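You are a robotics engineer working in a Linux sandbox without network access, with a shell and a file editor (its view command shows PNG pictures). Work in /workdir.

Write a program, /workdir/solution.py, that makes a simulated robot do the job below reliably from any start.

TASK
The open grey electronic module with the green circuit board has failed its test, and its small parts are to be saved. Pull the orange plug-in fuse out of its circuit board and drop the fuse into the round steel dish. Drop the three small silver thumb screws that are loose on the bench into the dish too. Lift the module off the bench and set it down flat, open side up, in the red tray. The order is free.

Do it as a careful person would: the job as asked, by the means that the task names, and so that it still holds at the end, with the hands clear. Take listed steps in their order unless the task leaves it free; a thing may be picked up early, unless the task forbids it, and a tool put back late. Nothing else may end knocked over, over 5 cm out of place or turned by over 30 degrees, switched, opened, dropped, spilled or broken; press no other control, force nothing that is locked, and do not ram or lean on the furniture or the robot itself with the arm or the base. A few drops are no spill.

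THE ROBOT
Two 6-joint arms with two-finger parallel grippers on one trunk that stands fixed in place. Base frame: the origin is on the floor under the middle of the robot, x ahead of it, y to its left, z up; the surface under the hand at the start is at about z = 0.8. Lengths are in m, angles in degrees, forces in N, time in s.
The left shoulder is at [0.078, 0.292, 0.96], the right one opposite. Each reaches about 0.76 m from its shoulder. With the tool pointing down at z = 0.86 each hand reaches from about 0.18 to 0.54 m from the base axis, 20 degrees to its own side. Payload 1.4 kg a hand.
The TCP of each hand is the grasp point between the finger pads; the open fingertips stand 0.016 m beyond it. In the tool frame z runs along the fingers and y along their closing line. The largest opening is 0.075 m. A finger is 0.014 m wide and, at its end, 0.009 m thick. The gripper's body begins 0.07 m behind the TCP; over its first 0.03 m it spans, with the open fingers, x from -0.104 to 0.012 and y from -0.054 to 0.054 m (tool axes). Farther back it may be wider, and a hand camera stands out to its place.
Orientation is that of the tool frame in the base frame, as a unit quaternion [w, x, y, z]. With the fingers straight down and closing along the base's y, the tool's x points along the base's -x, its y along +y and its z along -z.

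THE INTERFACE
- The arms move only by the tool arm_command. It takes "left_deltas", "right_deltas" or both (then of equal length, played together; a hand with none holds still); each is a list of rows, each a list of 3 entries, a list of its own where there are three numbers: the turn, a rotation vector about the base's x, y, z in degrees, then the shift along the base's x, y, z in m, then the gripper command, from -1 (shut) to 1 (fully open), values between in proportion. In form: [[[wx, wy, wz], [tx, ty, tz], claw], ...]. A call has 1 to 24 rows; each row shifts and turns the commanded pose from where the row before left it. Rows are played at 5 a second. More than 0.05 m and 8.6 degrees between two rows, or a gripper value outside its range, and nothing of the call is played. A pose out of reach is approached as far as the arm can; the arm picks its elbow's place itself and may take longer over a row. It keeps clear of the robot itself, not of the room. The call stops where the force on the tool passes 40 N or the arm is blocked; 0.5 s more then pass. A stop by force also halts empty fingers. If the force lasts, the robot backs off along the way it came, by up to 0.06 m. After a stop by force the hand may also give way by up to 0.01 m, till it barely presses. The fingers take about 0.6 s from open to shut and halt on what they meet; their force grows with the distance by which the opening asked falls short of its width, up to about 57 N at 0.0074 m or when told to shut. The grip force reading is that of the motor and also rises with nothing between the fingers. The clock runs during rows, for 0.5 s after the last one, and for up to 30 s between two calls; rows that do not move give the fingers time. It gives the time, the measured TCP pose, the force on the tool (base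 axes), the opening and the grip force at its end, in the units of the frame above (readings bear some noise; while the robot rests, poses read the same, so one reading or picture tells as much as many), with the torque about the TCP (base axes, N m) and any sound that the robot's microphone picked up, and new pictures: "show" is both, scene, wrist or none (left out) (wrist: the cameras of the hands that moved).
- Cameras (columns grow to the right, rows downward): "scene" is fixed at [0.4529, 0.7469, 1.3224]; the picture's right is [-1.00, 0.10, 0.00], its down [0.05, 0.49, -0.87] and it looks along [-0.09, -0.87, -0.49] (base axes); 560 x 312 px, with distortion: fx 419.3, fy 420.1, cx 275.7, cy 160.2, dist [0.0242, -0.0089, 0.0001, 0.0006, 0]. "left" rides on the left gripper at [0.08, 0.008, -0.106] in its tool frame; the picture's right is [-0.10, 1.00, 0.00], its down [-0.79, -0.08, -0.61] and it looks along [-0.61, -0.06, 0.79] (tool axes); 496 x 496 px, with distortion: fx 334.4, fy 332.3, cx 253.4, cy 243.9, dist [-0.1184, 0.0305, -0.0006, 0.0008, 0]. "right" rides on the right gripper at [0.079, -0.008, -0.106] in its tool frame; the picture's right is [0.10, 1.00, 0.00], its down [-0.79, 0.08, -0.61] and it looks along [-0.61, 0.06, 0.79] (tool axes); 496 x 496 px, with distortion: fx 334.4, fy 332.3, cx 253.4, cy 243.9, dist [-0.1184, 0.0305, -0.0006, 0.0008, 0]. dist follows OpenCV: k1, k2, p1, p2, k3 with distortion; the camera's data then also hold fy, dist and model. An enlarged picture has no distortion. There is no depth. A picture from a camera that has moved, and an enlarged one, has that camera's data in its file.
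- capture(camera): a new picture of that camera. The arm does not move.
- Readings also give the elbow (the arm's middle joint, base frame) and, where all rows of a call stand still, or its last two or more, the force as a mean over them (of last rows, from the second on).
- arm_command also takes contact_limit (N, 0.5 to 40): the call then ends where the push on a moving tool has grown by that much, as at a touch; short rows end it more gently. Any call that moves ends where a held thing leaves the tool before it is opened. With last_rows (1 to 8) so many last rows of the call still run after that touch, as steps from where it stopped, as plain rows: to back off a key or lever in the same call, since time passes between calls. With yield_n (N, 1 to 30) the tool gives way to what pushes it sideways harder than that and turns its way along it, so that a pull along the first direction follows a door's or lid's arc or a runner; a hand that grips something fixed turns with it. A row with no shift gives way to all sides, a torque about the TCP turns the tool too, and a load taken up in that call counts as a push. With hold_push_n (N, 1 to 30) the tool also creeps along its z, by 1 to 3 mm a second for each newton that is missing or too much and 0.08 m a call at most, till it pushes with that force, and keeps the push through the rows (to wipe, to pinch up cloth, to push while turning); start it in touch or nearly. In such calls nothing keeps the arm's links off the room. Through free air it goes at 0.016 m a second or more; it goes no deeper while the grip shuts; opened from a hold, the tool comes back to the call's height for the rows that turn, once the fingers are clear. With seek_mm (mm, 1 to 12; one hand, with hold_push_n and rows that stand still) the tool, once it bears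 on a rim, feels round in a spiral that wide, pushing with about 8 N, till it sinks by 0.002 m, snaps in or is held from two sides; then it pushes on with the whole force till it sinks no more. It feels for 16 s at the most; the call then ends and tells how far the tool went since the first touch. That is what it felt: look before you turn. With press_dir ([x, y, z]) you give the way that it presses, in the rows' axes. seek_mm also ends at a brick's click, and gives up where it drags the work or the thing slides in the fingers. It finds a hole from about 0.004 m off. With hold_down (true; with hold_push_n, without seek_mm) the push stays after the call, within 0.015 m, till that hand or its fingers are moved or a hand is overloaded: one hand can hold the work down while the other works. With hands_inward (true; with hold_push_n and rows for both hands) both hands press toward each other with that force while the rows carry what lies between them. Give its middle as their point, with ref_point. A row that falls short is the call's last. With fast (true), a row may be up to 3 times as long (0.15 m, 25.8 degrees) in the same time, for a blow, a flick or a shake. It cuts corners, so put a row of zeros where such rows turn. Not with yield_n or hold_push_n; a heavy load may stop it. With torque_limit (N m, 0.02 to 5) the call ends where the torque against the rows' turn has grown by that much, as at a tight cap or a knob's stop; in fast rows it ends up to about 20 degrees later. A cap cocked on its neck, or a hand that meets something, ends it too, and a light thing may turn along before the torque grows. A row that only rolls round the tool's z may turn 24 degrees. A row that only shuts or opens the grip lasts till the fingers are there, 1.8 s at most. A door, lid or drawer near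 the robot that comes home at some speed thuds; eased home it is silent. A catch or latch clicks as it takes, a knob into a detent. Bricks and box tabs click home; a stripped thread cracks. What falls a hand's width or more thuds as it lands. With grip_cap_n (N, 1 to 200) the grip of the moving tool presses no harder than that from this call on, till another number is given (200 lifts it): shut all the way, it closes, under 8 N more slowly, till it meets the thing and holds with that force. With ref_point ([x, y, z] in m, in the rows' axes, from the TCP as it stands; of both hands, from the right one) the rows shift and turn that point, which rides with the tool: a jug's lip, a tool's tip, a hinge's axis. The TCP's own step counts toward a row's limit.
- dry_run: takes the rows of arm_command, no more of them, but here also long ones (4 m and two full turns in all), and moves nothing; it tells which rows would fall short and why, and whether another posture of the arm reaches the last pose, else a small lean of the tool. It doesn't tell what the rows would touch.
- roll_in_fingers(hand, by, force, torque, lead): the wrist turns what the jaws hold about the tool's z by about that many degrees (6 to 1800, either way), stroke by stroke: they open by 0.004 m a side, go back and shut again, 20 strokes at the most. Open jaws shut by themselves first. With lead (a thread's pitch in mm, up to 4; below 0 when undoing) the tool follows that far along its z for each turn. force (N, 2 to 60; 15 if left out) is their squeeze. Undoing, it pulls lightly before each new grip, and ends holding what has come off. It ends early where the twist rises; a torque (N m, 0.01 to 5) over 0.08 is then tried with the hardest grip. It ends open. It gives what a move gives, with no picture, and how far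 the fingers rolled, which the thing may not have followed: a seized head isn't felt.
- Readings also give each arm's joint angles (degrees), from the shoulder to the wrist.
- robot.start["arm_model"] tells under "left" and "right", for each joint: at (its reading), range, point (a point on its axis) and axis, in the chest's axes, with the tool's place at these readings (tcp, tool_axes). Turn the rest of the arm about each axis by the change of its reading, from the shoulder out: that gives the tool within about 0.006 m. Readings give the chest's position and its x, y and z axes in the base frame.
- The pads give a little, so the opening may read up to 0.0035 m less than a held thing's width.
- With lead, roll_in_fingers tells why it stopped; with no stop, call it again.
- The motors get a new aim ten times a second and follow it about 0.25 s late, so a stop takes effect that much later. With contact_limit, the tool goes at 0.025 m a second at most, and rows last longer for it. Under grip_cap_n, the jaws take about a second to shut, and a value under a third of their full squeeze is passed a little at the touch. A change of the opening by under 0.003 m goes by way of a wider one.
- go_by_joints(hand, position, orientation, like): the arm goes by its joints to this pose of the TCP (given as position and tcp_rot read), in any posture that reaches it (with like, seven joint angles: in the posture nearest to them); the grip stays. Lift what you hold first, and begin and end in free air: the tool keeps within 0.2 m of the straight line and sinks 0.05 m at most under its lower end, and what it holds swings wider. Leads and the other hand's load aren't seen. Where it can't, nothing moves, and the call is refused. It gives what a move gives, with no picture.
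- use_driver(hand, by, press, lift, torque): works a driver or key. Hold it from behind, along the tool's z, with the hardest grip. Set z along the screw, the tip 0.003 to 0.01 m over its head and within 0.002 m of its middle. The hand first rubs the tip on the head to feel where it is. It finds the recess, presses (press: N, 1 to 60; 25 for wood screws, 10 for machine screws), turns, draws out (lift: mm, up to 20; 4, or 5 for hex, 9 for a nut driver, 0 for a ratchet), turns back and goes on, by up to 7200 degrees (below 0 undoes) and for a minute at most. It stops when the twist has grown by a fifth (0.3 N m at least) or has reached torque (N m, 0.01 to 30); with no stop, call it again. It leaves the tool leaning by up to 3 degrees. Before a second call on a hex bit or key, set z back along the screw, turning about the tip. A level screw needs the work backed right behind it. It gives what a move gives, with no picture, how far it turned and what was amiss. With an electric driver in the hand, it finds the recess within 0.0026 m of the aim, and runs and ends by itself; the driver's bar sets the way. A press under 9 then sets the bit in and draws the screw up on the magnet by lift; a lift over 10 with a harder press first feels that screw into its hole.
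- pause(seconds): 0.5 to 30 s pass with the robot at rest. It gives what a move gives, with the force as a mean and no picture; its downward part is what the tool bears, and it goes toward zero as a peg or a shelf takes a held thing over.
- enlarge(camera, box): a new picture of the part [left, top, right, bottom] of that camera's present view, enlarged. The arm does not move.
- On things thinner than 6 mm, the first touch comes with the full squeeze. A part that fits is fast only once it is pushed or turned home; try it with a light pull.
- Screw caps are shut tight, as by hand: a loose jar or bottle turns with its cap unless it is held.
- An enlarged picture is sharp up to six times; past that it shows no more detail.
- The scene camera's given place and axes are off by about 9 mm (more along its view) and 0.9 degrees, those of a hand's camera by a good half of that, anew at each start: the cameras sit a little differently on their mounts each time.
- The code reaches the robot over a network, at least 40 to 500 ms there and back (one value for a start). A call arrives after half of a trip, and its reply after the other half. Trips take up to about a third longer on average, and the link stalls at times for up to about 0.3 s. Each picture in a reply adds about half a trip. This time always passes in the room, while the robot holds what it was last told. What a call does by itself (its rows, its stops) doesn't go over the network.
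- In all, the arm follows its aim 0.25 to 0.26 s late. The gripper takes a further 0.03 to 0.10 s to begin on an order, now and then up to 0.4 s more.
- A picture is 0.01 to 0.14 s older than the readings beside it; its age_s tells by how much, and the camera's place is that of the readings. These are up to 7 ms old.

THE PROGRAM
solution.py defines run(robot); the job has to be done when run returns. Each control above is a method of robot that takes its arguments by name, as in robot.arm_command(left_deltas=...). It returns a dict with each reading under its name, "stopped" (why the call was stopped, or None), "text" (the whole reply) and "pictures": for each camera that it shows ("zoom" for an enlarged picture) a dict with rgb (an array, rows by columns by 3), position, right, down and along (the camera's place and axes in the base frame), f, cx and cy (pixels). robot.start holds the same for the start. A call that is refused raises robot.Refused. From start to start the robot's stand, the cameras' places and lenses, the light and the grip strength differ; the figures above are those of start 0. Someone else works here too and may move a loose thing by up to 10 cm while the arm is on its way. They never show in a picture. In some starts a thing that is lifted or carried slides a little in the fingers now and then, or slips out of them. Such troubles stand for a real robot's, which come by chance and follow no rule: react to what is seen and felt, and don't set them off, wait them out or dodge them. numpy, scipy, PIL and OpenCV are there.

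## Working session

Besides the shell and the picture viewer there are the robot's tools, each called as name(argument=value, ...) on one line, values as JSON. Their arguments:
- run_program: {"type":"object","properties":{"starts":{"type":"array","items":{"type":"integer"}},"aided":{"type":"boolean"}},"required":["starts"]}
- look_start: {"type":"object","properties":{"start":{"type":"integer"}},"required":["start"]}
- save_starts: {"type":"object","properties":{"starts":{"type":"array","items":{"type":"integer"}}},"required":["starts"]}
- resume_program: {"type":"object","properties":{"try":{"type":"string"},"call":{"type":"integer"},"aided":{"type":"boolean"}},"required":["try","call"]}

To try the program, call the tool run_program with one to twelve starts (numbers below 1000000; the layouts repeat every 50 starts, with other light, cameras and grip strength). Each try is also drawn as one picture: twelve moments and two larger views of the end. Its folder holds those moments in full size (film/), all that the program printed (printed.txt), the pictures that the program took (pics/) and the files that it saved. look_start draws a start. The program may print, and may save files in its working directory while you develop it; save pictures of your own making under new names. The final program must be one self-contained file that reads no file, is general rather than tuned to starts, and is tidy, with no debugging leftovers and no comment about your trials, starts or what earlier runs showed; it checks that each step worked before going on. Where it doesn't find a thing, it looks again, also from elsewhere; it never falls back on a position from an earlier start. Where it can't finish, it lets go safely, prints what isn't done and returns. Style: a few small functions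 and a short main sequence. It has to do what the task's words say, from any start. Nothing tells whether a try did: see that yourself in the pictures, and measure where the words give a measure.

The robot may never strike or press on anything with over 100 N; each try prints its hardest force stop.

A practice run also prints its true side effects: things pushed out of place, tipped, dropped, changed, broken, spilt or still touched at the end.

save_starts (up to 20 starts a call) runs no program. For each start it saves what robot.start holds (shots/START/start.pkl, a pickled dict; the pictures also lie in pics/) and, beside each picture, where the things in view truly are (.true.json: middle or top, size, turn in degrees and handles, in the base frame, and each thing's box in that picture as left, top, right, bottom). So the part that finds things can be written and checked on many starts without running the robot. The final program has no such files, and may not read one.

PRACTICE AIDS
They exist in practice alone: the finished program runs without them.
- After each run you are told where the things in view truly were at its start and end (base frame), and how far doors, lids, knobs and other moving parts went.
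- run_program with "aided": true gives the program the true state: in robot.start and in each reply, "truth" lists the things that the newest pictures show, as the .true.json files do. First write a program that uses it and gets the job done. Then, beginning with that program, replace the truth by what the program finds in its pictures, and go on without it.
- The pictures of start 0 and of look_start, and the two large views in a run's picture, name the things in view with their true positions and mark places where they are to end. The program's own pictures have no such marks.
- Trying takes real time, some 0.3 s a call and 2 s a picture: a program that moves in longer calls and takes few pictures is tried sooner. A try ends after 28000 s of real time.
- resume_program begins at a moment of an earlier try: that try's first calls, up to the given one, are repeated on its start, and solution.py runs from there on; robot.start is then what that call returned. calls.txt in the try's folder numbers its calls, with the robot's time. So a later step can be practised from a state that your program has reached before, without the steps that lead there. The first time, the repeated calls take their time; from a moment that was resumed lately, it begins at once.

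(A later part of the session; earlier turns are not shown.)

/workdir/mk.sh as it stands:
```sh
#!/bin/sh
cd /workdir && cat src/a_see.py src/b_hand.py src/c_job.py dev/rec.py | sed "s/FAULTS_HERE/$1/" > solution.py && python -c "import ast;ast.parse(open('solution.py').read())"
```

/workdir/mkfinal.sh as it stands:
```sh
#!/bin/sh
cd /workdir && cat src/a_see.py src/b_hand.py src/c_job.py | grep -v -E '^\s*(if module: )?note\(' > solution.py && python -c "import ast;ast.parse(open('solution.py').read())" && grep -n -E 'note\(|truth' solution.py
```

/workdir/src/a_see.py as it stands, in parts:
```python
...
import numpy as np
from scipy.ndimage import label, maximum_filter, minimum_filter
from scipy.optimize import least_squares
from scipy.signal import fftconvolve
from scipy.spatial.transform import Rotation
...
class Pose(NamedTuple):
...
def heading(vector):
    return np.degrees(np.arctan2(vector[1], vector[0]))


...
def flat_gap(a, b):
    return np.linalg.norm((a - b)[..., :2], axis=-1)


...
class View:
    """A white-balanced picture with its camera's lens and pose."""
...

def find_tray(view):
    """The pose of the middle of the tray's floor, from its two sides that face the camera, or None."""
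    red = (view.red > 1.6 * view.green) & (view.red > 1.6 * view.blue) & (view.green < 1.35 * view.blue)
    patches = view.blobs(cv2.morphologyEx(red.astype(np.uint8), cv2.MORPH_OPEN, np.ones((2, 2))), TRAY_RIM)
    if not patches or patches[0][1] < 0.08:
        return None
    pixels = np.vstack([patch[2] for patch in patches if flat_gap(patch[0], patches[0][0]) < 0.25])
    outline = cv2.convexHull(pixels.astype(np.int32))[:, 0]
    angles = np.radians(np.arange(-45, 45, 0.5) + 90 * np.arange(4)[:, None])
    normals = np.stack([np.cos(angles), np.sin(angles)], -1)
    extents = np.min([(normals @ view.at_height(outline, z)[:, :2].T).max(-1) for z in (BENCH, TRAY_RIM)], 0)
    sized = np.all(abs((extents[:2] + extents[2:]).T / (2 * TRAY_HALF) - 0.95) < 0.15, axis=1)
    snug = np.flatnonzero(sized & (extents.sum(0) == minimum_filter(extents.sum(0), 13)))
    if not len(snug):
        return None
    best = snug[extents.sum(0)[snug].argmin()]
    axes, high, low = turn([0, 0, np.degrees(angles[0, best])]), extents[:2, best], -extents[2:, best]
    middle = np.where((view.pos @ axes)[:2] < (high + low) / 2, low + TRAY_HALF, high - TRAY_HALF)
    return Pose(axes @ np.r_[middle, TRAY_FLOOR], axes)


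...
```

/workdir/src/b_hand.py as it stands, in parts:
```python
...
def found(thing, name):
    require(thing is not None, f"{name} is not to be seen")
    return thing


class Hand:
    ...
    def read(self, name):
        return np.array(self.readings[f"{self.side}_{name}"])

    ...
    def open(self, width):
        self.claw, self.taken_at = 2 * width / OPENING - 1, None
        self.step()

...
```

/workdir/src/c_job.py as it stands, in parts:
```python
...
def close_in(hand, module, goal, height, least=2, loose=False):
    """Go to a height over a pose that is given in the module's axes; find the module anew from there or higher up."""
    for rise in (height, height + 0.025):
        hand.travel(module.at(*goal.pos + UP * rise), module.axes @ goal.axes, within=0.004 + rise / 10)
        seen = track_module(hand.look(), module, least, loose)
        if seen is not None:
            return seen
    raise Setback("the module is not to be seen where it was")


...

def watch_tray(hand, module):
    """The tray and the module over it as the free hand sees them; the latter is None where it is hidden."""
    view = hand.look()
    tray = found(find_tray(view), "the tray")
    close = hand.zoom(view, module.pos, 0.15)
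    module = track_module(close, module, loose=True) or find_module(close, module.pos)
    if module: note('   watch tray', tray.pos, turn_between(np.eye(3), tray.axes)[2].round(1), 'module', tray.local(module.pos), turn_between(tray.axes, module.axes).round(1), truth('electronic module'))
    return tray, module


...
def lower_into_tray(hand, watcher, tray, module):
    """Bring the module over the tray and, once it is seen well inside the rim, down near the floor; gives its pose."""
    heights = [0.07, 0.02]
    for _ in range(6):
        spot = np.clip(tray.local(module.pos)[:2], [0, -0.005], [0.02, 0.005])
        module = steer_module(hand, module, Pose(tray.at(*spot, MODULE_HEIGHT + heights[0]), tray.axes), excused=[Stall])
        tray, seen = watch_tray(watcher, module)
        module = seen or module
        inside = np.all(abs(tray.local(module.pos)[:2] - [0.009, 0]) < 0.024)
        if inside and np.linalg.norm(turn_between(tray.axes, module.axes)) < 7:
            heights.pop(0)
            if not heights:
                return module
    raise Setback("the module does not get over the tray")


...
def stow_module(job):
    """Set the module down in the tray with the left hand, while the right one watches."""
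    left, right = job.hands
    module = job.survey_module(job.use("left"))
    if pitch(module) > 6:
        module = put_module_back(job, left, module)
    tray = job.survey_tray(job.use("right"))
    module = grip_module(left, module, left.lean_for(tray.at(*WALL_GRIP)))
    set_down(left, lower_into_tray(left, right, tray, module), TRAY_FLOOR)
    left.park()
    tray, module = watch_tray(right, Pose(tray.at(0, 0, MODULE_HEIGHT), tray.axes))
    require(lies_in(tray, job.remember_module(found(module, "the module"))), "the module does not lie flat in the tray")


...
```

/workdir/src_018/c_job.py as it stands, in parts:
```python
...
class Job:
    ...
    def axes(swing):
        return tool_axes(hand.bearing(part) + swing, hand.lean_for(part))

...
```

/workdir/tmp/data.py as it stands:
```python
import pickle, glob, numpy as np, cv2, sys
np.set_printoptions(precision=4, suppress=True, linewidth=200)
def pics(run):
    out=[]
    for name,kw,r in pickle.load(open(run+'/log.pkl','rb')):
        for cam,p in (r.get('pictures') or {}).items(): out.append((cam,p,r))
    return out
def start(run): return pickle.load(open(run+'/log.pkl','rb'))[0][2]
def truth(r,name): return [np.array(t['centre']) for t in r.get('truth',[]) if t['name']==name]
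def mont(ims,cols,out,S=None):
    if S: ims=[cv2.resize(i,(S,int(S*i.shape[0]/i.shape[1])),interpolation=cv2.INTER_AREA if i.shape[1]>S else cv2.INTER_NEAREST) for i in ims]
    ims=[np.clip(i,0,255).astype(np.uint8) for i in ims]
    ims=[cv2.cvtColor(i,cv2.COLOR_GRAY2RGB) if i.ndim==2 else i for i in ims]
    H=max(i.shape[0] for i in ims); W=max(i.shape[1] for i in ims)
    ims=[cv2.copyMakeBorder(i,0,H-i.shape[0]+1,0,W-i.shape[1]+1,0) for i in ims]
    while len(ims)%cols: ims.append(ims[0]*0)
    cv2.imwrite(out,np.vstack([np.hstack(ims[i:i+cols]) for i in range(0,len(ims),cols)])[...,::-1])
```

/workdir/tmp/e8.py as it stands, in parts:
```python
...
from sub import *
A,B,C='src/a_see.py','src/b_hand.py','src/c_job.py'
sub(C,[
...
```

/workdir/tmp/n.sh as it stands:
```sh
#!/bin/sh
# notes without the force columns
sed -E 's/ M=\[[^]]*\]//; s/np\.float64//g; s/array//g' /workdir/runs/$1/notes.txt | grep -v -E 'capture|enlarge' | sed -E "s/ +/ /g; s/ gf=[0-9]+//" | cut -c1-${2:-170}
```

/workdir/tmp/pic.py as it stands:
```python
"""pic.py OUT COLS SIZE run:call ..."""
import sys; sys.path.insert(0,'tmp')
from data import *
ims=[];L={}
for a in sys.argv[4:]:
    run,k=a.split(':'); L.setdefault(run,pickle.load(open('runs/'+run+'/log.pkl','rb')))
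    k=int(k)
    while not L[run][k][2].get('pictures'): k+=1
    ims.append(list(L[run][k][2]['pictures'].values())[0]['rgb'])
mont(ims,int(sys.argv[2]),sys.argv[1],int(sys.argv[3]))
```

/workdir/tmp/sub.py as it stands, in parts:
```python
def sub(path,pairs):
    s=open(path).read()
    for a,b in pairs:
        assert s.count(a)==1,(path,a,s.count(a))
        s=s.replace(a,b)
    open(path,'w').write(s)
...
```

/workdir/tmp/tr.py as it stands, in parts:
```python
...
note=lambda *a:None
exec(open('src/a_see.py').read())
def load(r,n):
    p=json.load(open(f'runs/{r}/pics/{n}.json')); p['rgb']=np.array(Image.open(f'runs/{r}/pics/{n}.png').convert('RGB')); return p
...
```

run_program(starts=[41,42,44,45,47,49], aided=true)

```text
start 41: the program ran to its end; ended at 389 s after 243 calls; force stops 0; side effects: none; picture: runs/027_start41/film.png
truly, at the start (base frame, m): electronic module middle [0.388, 0.17, 0.83], turned -90.0 degrees; plug-in fuse middle [0.396, 0.13, 0.828], turned -90.0 degrees; steel parts dish middle [0.38, -0.04, 0.821], turned -90.0 degrees; lid thumb screw middle [0.33, -0.17, 0.813], turned -90.0 degrees; lid thumb screw middle [0.41, -0.18, 0.813], turned -90.0 degrees; lid thumb screw middle [0.49, -0.16, 0.813], turned -90.0 degrees; reject tray middle [0.63, 0.07, 0.82], turned -90.0 degrees; left bench drawer middle [0.37, -0.15, 0.675], slid to 0.0 (shut 0.0, open 0.36)
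truly, at the end (base frame, m): electronic module middle [0.624, 0.073, 0.834], turned -89.0 degrees; plug-in fuse middle [0.383, -0.044, 0.819], turned -133.0 degrees; steel parts dish middle [0.38, -0.04, 0.821], turned -90.0 degrees; lid thumb screw middle [0.355, -0.073, 0.82], turned -37.0 degrees; lid thumb screw middle [0.385, -0.087, 0.82], turned -117.0 degrees; lid thumb screw middle [0.331, -0.037, 0.82], turned 72.0 degrees; reject tray middle [0.63, 0.07, 0.82], turned -90.0 degrees; red nest clamp middle [0.61, -0.579, 1.022], turned to 95.0 degrees (shut -2.0, open 95.0)
truly, parts that move: left bench drawer slides from 0 (shut) to 360 (open) mm: 0 at the start, 0 to 0 on the way, 0 at the end; red nest clamp turns from -2 (shut) to 95 (open) degrees: 95 at the start, 95 to 95 on the way, 95 at the end; contact pins slides from 0 (shut) to 2 (open) mm: -0 at the start, -0 to -0 on the way, -0 at the end; bench scale tare button slides from 0 (shut) to 2 (open) mm: -0 at the start, -0 to -0 on the way, -0 at the end
Setback: the module is not to be seen where it was
Setback: the module is not to be seen where it was
Setback: the tray is not to be seen
Setback: the screw is no longer in its place

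start 42: the program ran to its end; ended at 458 s after 247 calls; force stops 0; side effects: none; picture: runs/027_start42/film.png
truly, at the start (base frame, m): electronic module middle [0.438, 0.17, 0.83], turned -90.0 degrees; plug-in fuse middle [0.446, 0.13, 0.828], turned -90.0 degrees; steel parts dish middle [0.43, -0.04, 0.821], turned -90.0 degrees; lid thumb screw middle [0.38, -0.17, 0.813], turned -90.0 degrees; lid thumb screw middle [0.46, -0.18, 0.813], turned -90.0 degrees; lid thumb screw middle [0.54, -0.16, 0.813], turned -90.0 degrees; reject tray middle [0.68, 0.07, 0.82], turned -90.0 degrees; left bench drawer middle [0.42, -0.15, 0.675], slid to 0.0 (shut 0.0, open 0.36)
truly, at the end (base frame, m): electronic module middle [0.671, 0.075, 0.834], turned -89.0 degrees; plug-in fuse middle [0.434, -0.04, 0.819], turned -133.0 degrees; steel parts dish middle [0.43, -0.04, 0.821], turned -90.0 degrees; lid thumb screw middle [0.387, -0.059, 0.82], turned -65.0 degrees; lid thumb screw middle [0.405, -0.07, 0.82], turned -40.0 degrees; lid thumb screw middle [0.473, -0.062, 0.82], turned -103.0 degrees; reject tray middle [0.68, 0.07, 0.82], turned -90.0 degrees; left bench drawer middle [0.42, -0.15, 0.675], slid to 0.0 (shut 0.0, open 0.36)
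truly, parts that move: left bench drawer slides from 0 (shut) to 360 (open) mm: 0 at the start, 0 to 0 on the way, 0 at the end; red nest clamp turns from -2 (shut) to 95 (open) degrees: 95 at the start, 95 to 95 on the way, 95 at the end; contact pins slides from 0 (shut) to 2 (open) mm: -0 at the start, -0 to -0 on the way, -0 at the end; bench scale tare button slides from 0 (shut) to 2 (open) mm: -0 at the start, -0 to -0 on the way, -0 at the end
Setback: the module is not to be seen where it was
Setback: the module is not to be seen where it was
Setback: the left hand did not get to its place
Setback: the screw is no longer in its place

start 44: the program ran to its end; ended at 395 s after 224 calls; force stops 0; side effects: none; picture: runs/027_start44/film.png
truly, at the start (base frame, m): electronic module middle [0.388, 0.17, 0.83], turned -90.0 degrees; plug-in fuse middle [0.396, 0.13, 0.828], turned -90.0 degrees; steel parts dish middle [0.38, -0.04, 0.821], turned -90.0 degrees; lid thumb screw middle [0.33, -0.17, 0.813], turned -90.0 degrees; lid thumb screw middle [0.41, -0.18, 0.813], turned -90.0 degrees; lid thumb screw middle [0.49, -0.16, 0.813], turned -90.0 degrees; reject tray middle [0.63, 0.07, 0.82], turned -90.0 degrees; left bench drawer middle [0.37, -0.15, 0.675], slid to 0.0 (shut 0.0, open 0.36)
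truly, at the end (base frame, m): electronic module middle [0.63, 0.067, 0.834], turned -89.0 degrees; plug-in fuse middle [0.374, -0.024, 0.819], turned -141.0 degrees; steel parts dish middle [0.38, -0.04, 0.821], turned -90.0 degrees; lid thumb screw middle [0.391, -0.033, 0.821], turned -62.0 degrees; lid thumb screw middle [0.383, -0.044, 0.819], turned -50.0 degrees; lid thumb screw middle [0.363, -0.073, 0.82], turned 115.0 degrees; reject tray middle [0.63, 0.07, 0.82], turned -90.0 degrees; red nest clamp middle [0.61, -0.579, 1.022], turned to 95.0 degrees (shut -2.0, open 95.0)
truly, parts that move: left bench drawer slides from 0 (shut) to 360 (open) mm: 0 at the start, 0 to 0 on the way, 0 at the end; red nest clamp turns from -2 (shut) to 95 (open) degrees: 95 at the start, 95 to 95 on the way, 95 at the end; contact pins slides from 0 (shut) to 2 (open) mm: -0 at the start, -0 to -0 on the way, -0 at the end
Setback: the module is not to be seen where it was
Setback: the module is not to be seen where it was

start 45: the program ran to its end; ended at 414 s after 271 calls; force stops 0; side effects: none; picture: runs/027_start45/film.png
truly, at the start (base frame, m): electronic module middle [0.438, 0.17, 0.83], turned -90.0 degrees; plug-in fuse middle [0.446, 0.13, 0.828], turned -90.0 degrees; steel parts dish middle [0.43, -0.04, 0.821], turned -90.0 degrees; lid thumb screw middle [0.38, -0.17, 0.813], turned -90.0 degrees; lid thumb screw middle [0.46, -0.18, 0.813], turned -90.0 degrees; lid thumb screw middle [0.54, -0.16, 0.813], turned -90.0 degrees; reject tray middle [0.68, 0.07, 0.82], turned -90.0 degrees; left bench drawer middle [0.42, -0.15, 0.675], slid to 0.0 (shut 0.0, open 0.36)
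truly, at the end (base frame, m): electronic module middle [0.674, 0.074, 0.834], turned -89.0 degrees; plug-in fuse middle [0.439, -0.04, 0.819], turned -142.0 degrees; steel parts dish middle [0.43, -0.04, 0.821], turned -90.0 degrees; lid thumb screw middle [0.391, -0.067, 0.82], turned -47.0 degrees; lid thumb screw middle [0.392, -0.046, 0.82], turned 115.0 degrees; lid thumb screw middle [0.449, -0.059, 0.827], turned 166.0 degrees; reject tray middle [0.68, 0.07, 0.82], turned -90.0 degrees; left bench drawer middle [0.42, -0.15, 0.675], slid to 0.0 (shut 0.0, open 0.36); red nest clamp middle [0.66, -0.579, 1.022], turned to 95.0 degrees (shut -2.0, open 95.0)
truly, parts that move: left bench drawer slides from 0 (shut) to 360 (open) mm: 0 at the start, 0 to 0 on the way, 0 at the end; red nest clamp turns from -2 (shut) to 95 (open) degrees: 95 at the start, 95 to 95 on the way, 95 at the end; contact pins slides from 0 (shut) to 2 (open) mm: -0 at the start, -0 to -0 on the way, -0 at the end; bench scale tare button slides from 0 (shut) to 2 (open) mm: -0 at the start, -0 to -0 on the way, -0 at the end
Setback: the module is not to be seen where it was
Setback: the left hand did not get to its place
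Setback: the left hand did not get to its place
Setback: the screw is no longer in its place

start 47: the program ran to its end; ended at 344 s after 229 calls; force stops 0; side effects: none; picture: runs/027_start47/film.png
truly, at the start (base frame, m): electronic module middle [0.438, 0.17, 0.83], turned -90.0 degrees; plug-in fuse middle [0.446, 0.13, 0.828], turned -90.0 degrees; steel parts dish middle [0.43, -0.04, 0.821], turned -90.0 degrees; lid thumb screw middle [0.38, -0.17, 0.813], turned -90.0 degrees; lid thumb screw middle [0.46, -0.18, 0.813], turned -90.0 degrees; lid thumb screw middle [0.54, -0.16, 0.813], turned -90.0 degrees; reject tray middle [0.68, 0.07, 0.82], turned -90.0 degrees; left bench drawer middle [0.42, -0.15, 0.675], slid to 0.0 (shut 0.0, open 0.36)
truly, at the end (base frame, m): electronic module middle [0.665, 0.064, 0.834], turned -90.0 degrees; plug-in fuse middle [0.434, -0.044, 0.819], turned -136.0 degrees; steel parts dish middle [0.43, -0.04, 0.821], turned -90.0 degrees; lid thumb screw middle [0.393, -0.06, 0.82], turned -43.0 degrees; lid thumb screw middle [0.419, -0.052, 0.827], turned -15.0 degrees; lid thumb screw middle [0.469, -0.016, 0.82], turned -61.0 degrees; reject tray middle [0.68, 0.07, 0.82], turned -90.0 degrees; left bench drawer middle [0.42, -0.15, 0.675], slid to 0.0 (shut 0.0, open 0.36)
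truly, parts that move: left bench drawer slides from 0 (shut) to 360 (open) mm: 0 at the start, 0 to 0 on the way, 0 at the end; contact pins slides from 0 (shut) to 2 (open) mm: -0 at the start, -0 to -0 on the way, -0 at the end; red nest clamp turns from -2 (shut) to 95 (open) degrees: 95 at the start, 95 to 95 on the way, 95 at the end; bench scale tare button slides from 0 (shut) to 2 (open) mm: -0 at the start, -0 to -0 on the way, -0 at the end
Setback: the module is not to be seen where it was
Setback: the module is not to be seen where it was
Setback: the screw is no longer in its place

start 49: the program ran to its end; ended at 315 s after 224 calls; force stops 0; side effects: none; picture: runs/027_start49/film.png
truly, at the start (base frame, m): electronic module middle [0.438, 0.17, 0.83], turned -90.0 degrees; plug-in fuse middle [0.446, 0.13, 0.828], turned -90.0 degrees; steel parts dish middle [0.43, -0.04, 0.821], turned -90.0 degrees; lid thumb screw middle [0.38, -0.17, 0.813], turned -90.0 degrees; lid thumb screw middle [0.46, -0.18, 0.813], turned -90.0 degrees; lid thumb screw middle [0.54, -0.16, 0.813], turned -90.0 degrees; reject tray middle [0.68, 0.07, 0.82], turned -90.0 degrees; left bench drawer middle [0.42, -0.15, 0.675], slid to 0.0 (shut 0.0, open 0.36); red nest clamp middle [0.66, -0.579, 1.022], turned to 95.0 degrees (shut -2.0, open 95.0)
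truly, at the end (base frame, m): electronic module middle [0.688, 0.078, 0.834], turned -89.0 degrees; plug-in fuse middle [0.437, -0.044, 0.819], turned -137.0 degrees; steel parts dish middle [0.43, -0.04, 0.821], turned -90.0 degrees; lid thumb screw middle [0.389, -0.065, 0.82], turned 132.0 degrees; lid thumb screw middle [0.43, -0.069, 0.827], turned 168.0 degrees; lid thumb screw middle [0.413, -0.031, 0.827], turned -146.0 degrees; reject tray middle [0.68, 0.07, 0.82], turned -90.0 degrees; left bench drawer middle [0.42, -0.15, 0.675], slid to 0.0 (shut 0.0, open 0.36)
truly, parts that move: left bench drawer slides from 0 (shut) to 360 (open) mm: 0 at the start, 0 to 0 on the way, 0 at the end; red nest clamp turns from -2 (shut) to 95 (open) degrees: 95 at the start, 95 to 95 on the way, 95 at the end; contact pins slides from 0 (shut) to 2 (open) mm: -0 at the start, -0 to -0 on the way, -0 at the end; bench scale tare button slides from 0 (shut) to 2 (open) mm: -0 at the start, -0 to -0 on the way, -0 at the end
Setback: the module is not to be seen where it was
Setback: the module is not to be seen where it was
Setback: the screw is no longer in its place
```

```bash
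cd /workdir; for s in 42 45; do echo == $s; sh tmp/n.sh 027_start$s 190 | grep -v track | grep -E -B5 'SETBACK.*its place$' | grep -v 'screw'| head -24; grep 'FAULT' runs/027_start$s/notes.txt | tr '\n' ';'; done
```

```text
== 42
 #111 t=212 L d=[148.0, -38.0, 4.0] p=[594.4, 219.2, 919.9] rv=[0.2, -30.7, 2.1] F=[0.0, 0.4, -4.8] op=3.5 
 steered [([0.595, 0.134, 0.902], -87.0, 1)]
 watch tray [0.6872 0.0781 0.803 ] 2.0 module [-0.0742 0.0666 0.1255] [-0.9 -0.8 3.6] [([0.595, 0.134, 0.902], -87.0, 1)]
 #114 t=216 L d=[81.0, -58.0, 6.0] p=[631.4, 193.4, 921.7] rv=[0.5, -30.6, 0.8] F=[-8.7, 1.9, -5.4] op=3.5 {'left hand out of reach, approached as far as the arm can': "row 5 (row 5: the arm
 #115 t=217 L d=[44.0, -32.0, 4.0] p=[631.8, 193.4, 922.8] rv=[0.3, -30.9, 0.8] F=[-3.1, 0.6, -4.4] op=3.5 {'left hand out of reach, approached as far as the arm can': "row 1 (row 1: the arm
SETBACK the left hand did not get to its place
--
 #156 t=307 R d=[14.0, -90.0, -4.0] p=[361.0, -188.0, 1037.9] rv=[3.6, -19.1, 18.3] F=[2.8, 1.6, 1.2] op=0.0 
 loose 0.03 -0.13 [([ 0.384 , -0.1718, 0.8225]), ([ 0.4645, -0.1791, 0.8225]), ([ 0.5428, -0.1567, 0.8225])]
 #158 t=309 R d=[0.0, 0.0, 0.0] p=[360.9, -188.0, 1037.8] rv=[3.6, -19.1, 18.2] F=[3.3, 1.7, 2.2] op=31.9 
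 #159 t=312 R d=[-54.0, 47.0, -122.0] p=[305.3, -144.2, 919.5] rv=[4.3, -13.8, 31.3] F=[0.8, -0.4, 1.4] op=31.9 
FAULT moved module [ 0.01  -0.084  0.   ];FAULT moved dish [-0.0386  0.0851  0.    ];FAULT moved module [-0.0275  0.0786  0.    ];FAULT moved tray [-0.0782  0.0457  0.    ];FAULT moved screw [-0.0724  0.0303  0.    ];FAULT moved dish [-0.0249 -0.0671  0.    ];== 45
 #87 t=137 L d=[181.0, -122.0, -77.0] p=[458.0, 223.0, 919.0] rv=[-0.1, -30.3, 0.0] F=[-3.6, 1.6, -1.2] op=31.4 
 #89 t=139 L d=[-3.0, 19.0, -40.0] p=[459.5, 236.9, 879.1] rv=[-0.4, -49.5, 0.6] F=[3.3, -1.6, 0.2] op=31.4 
 #90 t=141 L d=[-5.0, 6.0, -39.0] p=[477.4, 238.9, 876.5] rv=[-1.0, -57.4, 1.0] F=[-2.9, -1.5, 8.4] op=31.4 
 #91 t=143 L d=[-23.0, 4.0, -36.0] p=[489.8, 239.2, 873.7] rv=[-0.6, -58.9, 1.0] F=[-3.4, -1.1, 13.1] op=31.4 
 #92 t=145 L d=[25.0, -3.0, 23.0] p=[492.8, 239.1, 875.9] rv=[0.2, -53.5, 0.5] F=[-4.8, -1.3, 9.5] op=31.4 
SETBACK the left hand did not get to its place
--
 #115 t=187 L d=[125.0, -76.0, 4.0] p=[581.6, 194.5, 918.4] rv=[0.1, -29.7, -0.2] F=[-5.5, 2.1, -5.6] op=3.9 
 steered [([0.578, 0.111, 0.901], -91.0, 1)]
 watch tray [0.7267 0.0282 0.803 ] -45.0 module [-0.1514 -0.0315 0.128 ] [-0.4 -0.8 44.2] [([0.578, 0.111, 0.901], -91.0, 1)]
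 #118 t=189 L d=[187.0, -101.0, 2.0] p=[624.7, 174.7, 916.1] rv=[-1.7, -29.2, -8.1] F=[-7.4, 1.7, -5.7] op=3.9 {'left hand out of reach, approached as far as the arm can': "row 4 (row 4: the
 #119 t=190 L d=[144.0, -81.0, 5.0] p=[624.6, 174.2, 918.2] rv=[-1.9, -29.2, -8.3] F=[-3.7, 0.9, -5.1] op=3.9 {'left hand out of reach, approached as far as the arm can': "row 1 (row 1: the 
SETBACK the left hand did not get to its place
--
 #160 t=266 R d=[15.0, -101.0, -4.0] p=[365.5, -193.8, 1034.0] rv=[3.2, -18.7, 17.4] F=[3.1, 2.2, 2.7] op=0.0 
 loose 0.03 -0.13 [([ 0.3851, -0.173 , 0.8225]), ([ 0.466 , -0.1833, 0.8225]), ([ 0.5465, -0.1627, 0.8225])]
 #162 t=268 R d=[0.0, 0.0, 0.0] p=[365.6, -193.4, 1033.9] rv=[3.2, -18.7, 17.4] F=[-0.1, -0.2, -0.6] op=32.0 
 #163 t=270 R d=[-28.0, 45.0, -124.0] p=[334.5, -149.6, 915.1] rv=[3.6, -12.9, 27.8] F=[-0.3, 0.9, 1.4] op=32.0 
FAULT moved module [-0.0729 -0.0626  0.    ];FAULT moved dish [0.0118 0.089  0.    ];FAULT moved module [ 0.0196 -0.035   0.    ];FAULT moved tray [-0.0947  0.0275  0.    ];FAULT moved screw [-0.0437  0.0253  0.    ];FAULT moved dish [-0.022  -0.0551  0.    ];
```

```bash
cd /workdir; sh tmp/n.sh 027_start45 190 | sed -n '/== stow/,/#92 /p' | cut -c1-170; python tmp/pic.py tmp/a.png 2 496 027_start45:88 027_start45:116
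```

```text
== stow_module
 #80 t=125 L d=[103.0, -183.0, 31.0] p=[380.8, 161.4, 1033.4] rv=[-0.6, -18.1, -0.2] F=[-4.2, 3.0, -2.9] op=35.6 
 search left module [0.4573 0.1694 0.86 ] [0.4483 0.1838 0.825 ]
 module left [0.4572 0.1694 0.8595] [ 0.0479 -0.1845 0.3813] [([0.438, 0.17, 0.83], -90.0, 0)]
FAULT moved module [ 0.0196 -0.035 0. ]
 #83 t=129 L d=[-101.0, 183.0, -37.0] p=[280.8, 345.7, 995.2] rv=[0.5, -15.5, 0.7] F=[2.8, -0.5, 1.8] op=35.6 
 #84 t=133 R d=[206.0, 307.0, 75.0] p=[483.0, -40.8, 1076.7] rv=[10.0, -35.2, 29.5] F=[-5.3, -2.8, -3.8] op=0.0 
 search right tray [0.68 0.07 0.865] [0.6897 0.0719 0.803 ]
 #86 t=134 L d=[0.0, 0.0, 0.0] p=[280.6, 345.5, 995.2] rv=[0.6, -15.5, 0.5] F=[3.2, 0.4, 2.4] op=31.4 
 #87 t=137 L d=[181.0, -122.0, -77.0] p=[458.0, 223.0, 919.0] rv=[-0.1, -30.3, 0.0] F=[-3.6, 1.6, -1.2] op=31.4 
 track 1 7.0 [0.4704 0.1547 0.8537] [0.6 0.2 0.6]
 #89 t=139 L d=[-3.0, 19.0, -40.0] p=[459.5, 236.9, 879.1] rv=[-0.4, -49.5, 0.6] F=[3.3, -1.6, 0.2] op=31.4 
 #90 t=141 L d=[-5.0, 6.0, -39.0] p=[477.4, 238.9, 876.5] rv=[-1.0, -57.4, 1.0] F=[-2.9, -1.5, 8.4] op=31.4 
 #91 t=143 L d=[-23.0, 4.0, -36.0] p=[489.8, 239.2, 873.7] rv=[-0.6, -58.9, 1.0] F=[-3.4, -1.1, 13.1] op=31.4 
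 #92 t=145 L d=[25.0, -3.0, 23.0] p=[492.8, 239.1, 875.9] rv=[0.2, -53.5, 0.5] F=[-4.8, -1.3, 9.5] op=31.4 
```

View /workdir/tmp/a.png

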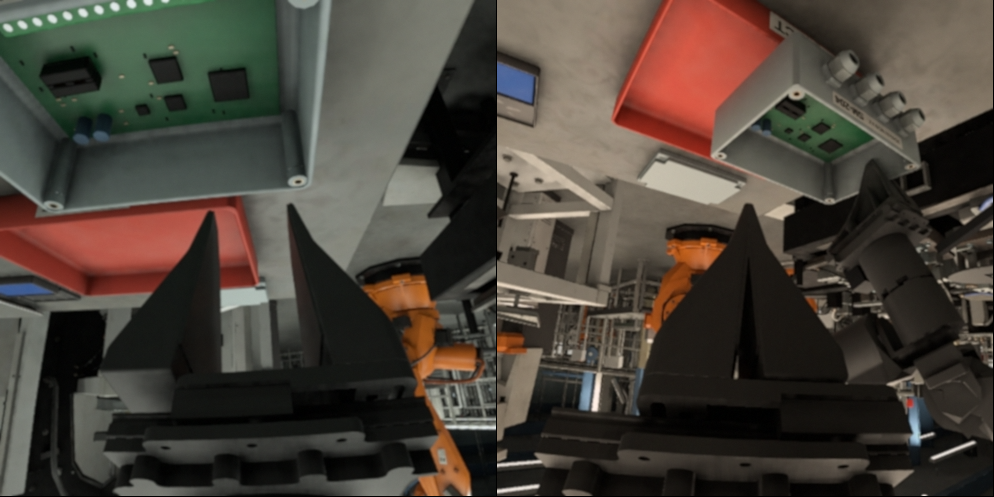

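```bash
cd /workdir; python - <<'E'
import sys; sys.path.insert(0,'tmp')
from sub import *
sub('src/a_see.py',[('''def find_tray(view):
    """The pose of the middle of the tray's floor, from its two sides that face the camera, or None."""''','''def find_tray(view, turned=0, give_or_take=50):
    """The pose of the middle of the tray's floor, from its two sides that face the camera, or None."""'''),
('''np.radians(np.arange(-45, 45, 0.5) + 90''','''np.radians(turned + np.arange(-give_or_take, give_or_take, 0.5) + 90'''),
('''    snug = np.flatnonzero(sized & (extents.sum(0) == minimum_filter(extents.sum(0), 13)))
    if not len(snug):
        return None
    best = snug[extents.sum(0)[snug].argmin()]
''','''    snug = [index for index in argrelmin(extents.sum(0), order=6)[0] if sized[index]]
    if not snug:
        return None
    best = min(snug, key=lambda index: extents[:, index].sum())
'''),('import label, maximum_filter, minimum_filter','import label, maximum_filter'),('import fftconvolve','import argrelmin, fftconvolve')])
sub('src/c_job.py',[('''    """Go to a height over a pose that is given in the module's axes; find the module anew from there or higher up."""
    for rise in (height, height + 0.025):
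''','''    """Go to a height over a pose that is given in the module's axes, or higher, till the module is seen as expected."""
    for rise in height + np.array([0, 0.012, 0.025]):
'''),('''        if seen is not None:
            return seen
    raise''','''        if seen is not None and flat_gap(seen.pos, module.pos) < 0.012:
            return seen
        module = seen or module
    raise'''),
('''def watch_tray(hand, module):''','''def watch_tray(hand, tray, module):'''),
('''found(find_tray(view), "the tray")''','''found(find_tray(view, heading(tray.axes[:, 0]), 15), "the tray")'''),
('''watch_tray(watcher, module)''','''watch_tray(watcher, tray, module)'''),
('''watch_tray(right, Pose(''','''watch_tray(right, tray, Pose(''')])
E
OMP_NUM_THREADS=1 python tmp/replay.py find_tray 027_start41 027_start45; python - <<'E'
import pickle,numpy as np,glob,re
note=lambda *a:None
exec(open('src/a_see.py').read())
for run,i,pics,pose,a,k,old in pickle.load(open('tmp/find_tray.pkl','rb')):
    v=View(list(pics.values())[0],Pose(*pose))
    print(run,i,*[t and (t[0].round(3).tolist()[:2],float(round(heading(t[1][:,0]),1))) for t in (old,find_tray(v),find_tray(v,0,15))])
E
python tmp/pic.py tmp/a.png 3 400 $(python - <<'E'
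import pickle
print(*[f"{r[0][5:]}:{r[1]}" for r in pickle.load(open('/workdir/tmp/find_tray.pkl','rb')) if r[-1] is None])
E
)
```

```text
2 0Traceback (most recent call last):
  File "/workdir/tmp/pic.py", line 10, in <module>
    mont(ims,int(sys.argv[2]),sys.argv[1],int(sys.argv[3]))
    ~~~~^^^^^^^^^^^^^^^^^^^^^^^^^^^^^^^^^^^^^^^^^^^^^^^^^^^
  File "/workdir/tmp/data.py", line 14, in mont
    H=max(i.shape[0] for i in ims); W=max(i.shape[1] for i in ims)
ValueError: max() iterable argument is empty
```

View /workdir/tmp/a.png

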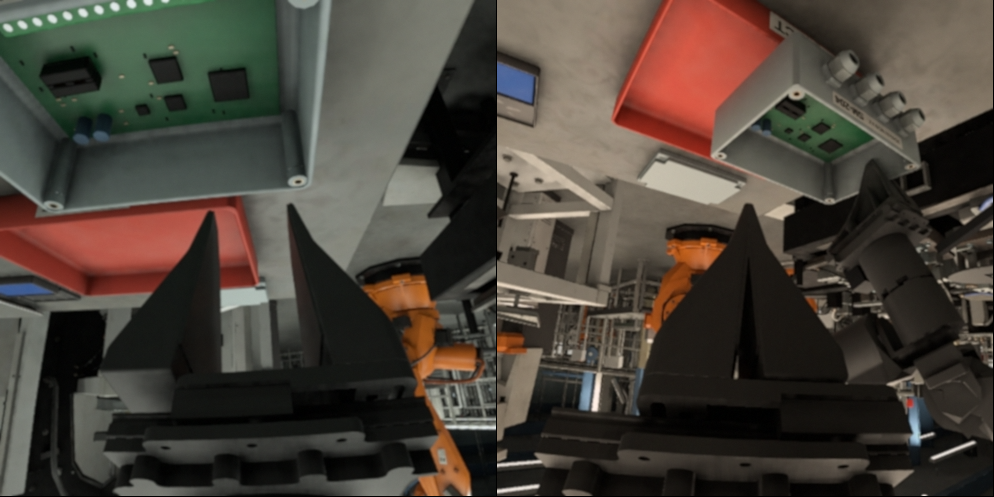

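```bash
cd /workdir; ./mk.sh "moved=1"
```

```text
(no output)
```

run_program(starts=[45,41,43,48], aided=true)

```text
start 45: the program ran to its end; ended at 323 s after 219 calls; force stops 0; side effects: none; picture: runs/028_start45/film.png
truly, at the start (base frame, m): electronic module middle [0.438, 0.17, 0.83], turned -90.0 degrees; plug-in fuse middle [0.446, 0.13, 0.828], turned -90.0 degrees; steel parts dish middle [0.43, -0.04, 0.821], turned -90.0 degrees; lid thumb screw middle [0.38, -0.17, 0.813], turned -90.0 degrees; lid thumb screw middle [0.46, -0.18, 0.813], turned -90.0 degrees; lid thumb screw middle [0.54, -0.16, 0.813], turned -90.0 degrees; reject tray middle [0.68, 0.07, 0.82], turned -90.0 degrees; left bench drawer middle [0.42, -0.15, 0.675], slid to 0.0 (shut 0.0, open 0.36)
truly, at the end (base frame, m): electronic module middle [0.679, 0.079, 0.834], turned -89.0 degrees; plug-in fuse middle [0.439, -0.045, 0.819], turned -133.0 degrees; steel parts dish middle [0.43, -0.04, 0.821], turned -90.0 degrees; lid thumb screw middle [0.394, -0.055, 0.82], turned 122.0 degrees; lid thumb screw middle [0.399, -0.077, 0.82], turned 145.0 degrees; lid thumb screw middle [0.431, -0.036, 0.83], turned -81.0 degrees; reject tray middle [0.68, 0.07, 0.82], turned -90.0 degrees; left bench drawer middle [0.42, -0.15, 0.675], slid to 0.0 (shut 0.0, open 0.36); red nest clamp middle [0.66, -0.579, 1.022], turned to 95.0 degrees (shut -2.0, open 95.0)
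truly, parts that move: left bench drawer slides from 0 (shut) to 360 (open) mm: 0 at the start, 0 to 0 on the way, 0 at the end; red nest clamp turns from -2 (shut) to 95 (open) degrees: 95 at the start, 95 to 95 on the way, 95 at the end; contact pins slides from 0 (shut) to 2 (open) mm: -0 at the start, -0 to -0 on the way, -0 at the end; bench scale tare button slides from 0 (shut) to 2 (open) mm: -0 at the start, -0 to -0 on the way, -0 at the end
Setback: the module is not to be seen where it was
Setback: the module is not to be seen where it was

start 41: the program ran to its end; ended at 396 s after 250 calls; force stops 0; side effects: none; picture: runs/028_start41/film.png
truly, at the start (base frame, m): electronic module middle [0.388, 0.17, 0.83], turned -90.0 degrees; plug-in fuse middle [0.396, 0.13, 0.828], turned -90.0 degrees; steel parts dish middle [0.38, -0.04, 0.821], turned -90.0 degrees; lid thumb screw middle [0.33, -0.17, 0.813], turned -90.0 degrees; lid thumb screw middle [0.41, -0.18, 0.813], turned -90.0 degrees; lid thumb screw middle [0.49, -0.16, 0.813], turned -90.0 degrees; reject tray middle [0.63, 0.07, 0.82], turned -90.0 degrees; left bench drawer middle [0.37, -0.15, 0.675], slid to 0.0 (shut 0.0, open 0.36)
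truly, at the end (base frame, m): electronic module middle [0.618, 0.075, 0.834], turned -89.0 degrees; plug-in fuse middle [0.369, -0.027, 0.819], turned -156.0 degrees; steel parts dish middle [0.38, -0.04, 0.821], turned -90.0 degrees; lid thumb screw middle [0.393, -0.06, 0.82], turned 130.0 degrees; lid thumb screw middle [0.389, -0.047, 0.82], turned -51.0 degrees; lid thumb screw middle [0.382, -0.036, 0.821], turned -24.0 degrees; reject tray middle [0.63, 0.07, 0.82], turned -90.0 degrees; red nest clamp middle [0.61, -0.579, 1.022], turned to 95.0 degrees (shut -2.0, open 95.0)
truly, parts that move: left bench drawer slides from 0 (shut) to 360 (open) mm: 0 at the start, 0 to 0 on the way, 0 at the end; red nest clamp turns from -2 (shut) to 95 (open) degrees: 95 at the start, 95 to 95 on the way, 95 at the end; contact pins slides from 0 (shut) to 2 (open) mm: -0 at the start, -0 to -0 on the way, -0 at the end
Setback: the module is not to be seen where it was
Setback: the module is not to be seen where it was
Setback: the tray is not to be seen
Setback: the screw is no longer in its place

start 43: the program ran to its end; ended at 338 s after 244 calls; force stops 0; side effects: none; picture: runs/028_start43/film.png
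truly, at the start (base frame, m): electronic module middle [0.488, 0.17, 0.83], turned -90.0 degrees; plug-in fuse middle [0.496, 0.13, 0.828], turned -90.0 degrees; steel parts dish middle [0.48, -0.04, 0.821], turned -90.0 degrees; lid thumb screw middle [0.43, -0.17, 0.813], turned -90.0 degrees; lid thumb screw middle [0.51, -0.18, 0.813], turned -90.0 degrees; lid thumb screw middle [0.59, -0.16, 0.813], turned -90.0 degrees; reject tray middle [0.73, 0.07, 0.82], turned -90.0 degrees; left bench drawer middle [0.47, -0.15, 0.675], slid to 0.0 (shut 0.0, open 0.36)
truly, at the end (base frame, m): electronic module middle [0.718, 0.064, 0.834], turned -91.0 degrees; plug-in fuse middle [0.465, -0.026, 0.819], turned -127.0 degrees; steel parts dish middle [0.48, -0.04, 0.821], turned -90.0 degrees; lid thumb screw middle [0.449, -0.056, 0.82], turned -76.0 degrees; lid thumb screw middle [0.472, -0.05, 0.827], turned -16.0 degrees; lid thumb screw middle [0.481, -0.032, 0.821], turned -50.0 degrees; reject tray middle [0.73, 0.07, 0.82], turned -90.0 degrees; left bench drawer middle [0.47, -0.15, 0.675], slid to 0.0 (shut 0.0, open 0.36)
truly, parts that move: left bench drawer slides from 0 (shut) to 360 (open) mm: 0 at the start, 0 to 0 on the way, 0 at the end; contact pins slides from 0 (shut) to 2 (open) mm: -0 at the start, -0 to -0 on the way, -0 at the end; bench scale tare button slides from 0 (shut) to 2 (open) mm: -0 at the start, -0 to -0 on the way, -0 at the end
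Setback: the module is not to be seen where it was
Setback: the module is not to be seen where it was
Setback: the screw is no longer in its place

start 48: the program ran to its end; ended at 332 s after 236 calls; force stops 0; side effects: none; picture: runs/028_start48/film.png
truly, at the start (base frame, m): electronic module middle [0.438, 0.17, 0.83], turned -90.0 degrees; plug-in fuse middle [0.446, 0.13, 0.828], turned -90.0 degrees; steel parts dish middle [0.43, -0.04, 0.821], turned -90.0 degrees; lid thumb screw middle [0.38, -0.17, 0.813], turned -90.0 degrees; lid thumb screw middle [0.46, -0.18, 0.813], turned -90.0 degrees; lid thumb screw middle [0.54, -0.16, 0.813], turned -90.0 degrees; reject tray middle [0.68, 0.07, 0.82], turned -90.0 degrees; left bench drawer middle [0.42, -0.15, 0.675], slid to 0.0 (shut 0.0, open 0.36)
truly, at the end (base frame, m): electronic module middle [0.682, 0.081, 0.834], turned -90.0 degrees; plug-in fuse middle [0.446, -0.054, 0.819], turned -134.0 degrees; steel parts dish middle [0.43, -0.04, 0.821], turned -90.0 degrees; lid thumb screw middle [0.424, -0.027, 0.82], turned -45.0 degrees; lid thumb screw middle [0.419, -0.058, 0.827], turned -16.0 degrees; lid thumb screw middle [0.424, -0.035, 0.831], turned -135.0 degrees; reject tray middle [0.68, 0.07, 0.82], turned -90.0 degrees; left bench drawer middle [0.42, -0.15, 0.675], slid to 0.0 (shut 0.0, open 0.36); red nest clamp middle [0.66, -0.579, 1.022], turned to 95.0 degrees (shut -2.0, open 95.0)
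truly, parts that move: left bench drawer slides from 0 (shut) to 360 (open) mm: 0 at the start, 0 to 0 on the way, 0 at the end; red nest clamp turns from -2 (shut) to 95 (open) degrees: 95 at the start, 95 to 95 on the way, 95 at the end; contact pins slides from 0 (shut) to 2 (open) mm: -0 at the start, -0 to -0 on the way, -0 at the end; bench scale tare button slides from 0 (shut) to 2 (open) mm: -0 at the start, -0 to -0 on the way, -0 at the end
Setback: the module is not to be seen where it was
Setback: the module is not to be seen where it was
Setback: the screw is no longer in its place
```

```bash
cd /workdir; ./mkfinal.sh; cp solution.py final_v2.py; wc -l solution.py; python -m pyflakes solution.py 2>&1 | head; awk 'length>130' solution.py | wc -l
```

```text
949 solution.py
python3.13: No module named pyflakes
0
```

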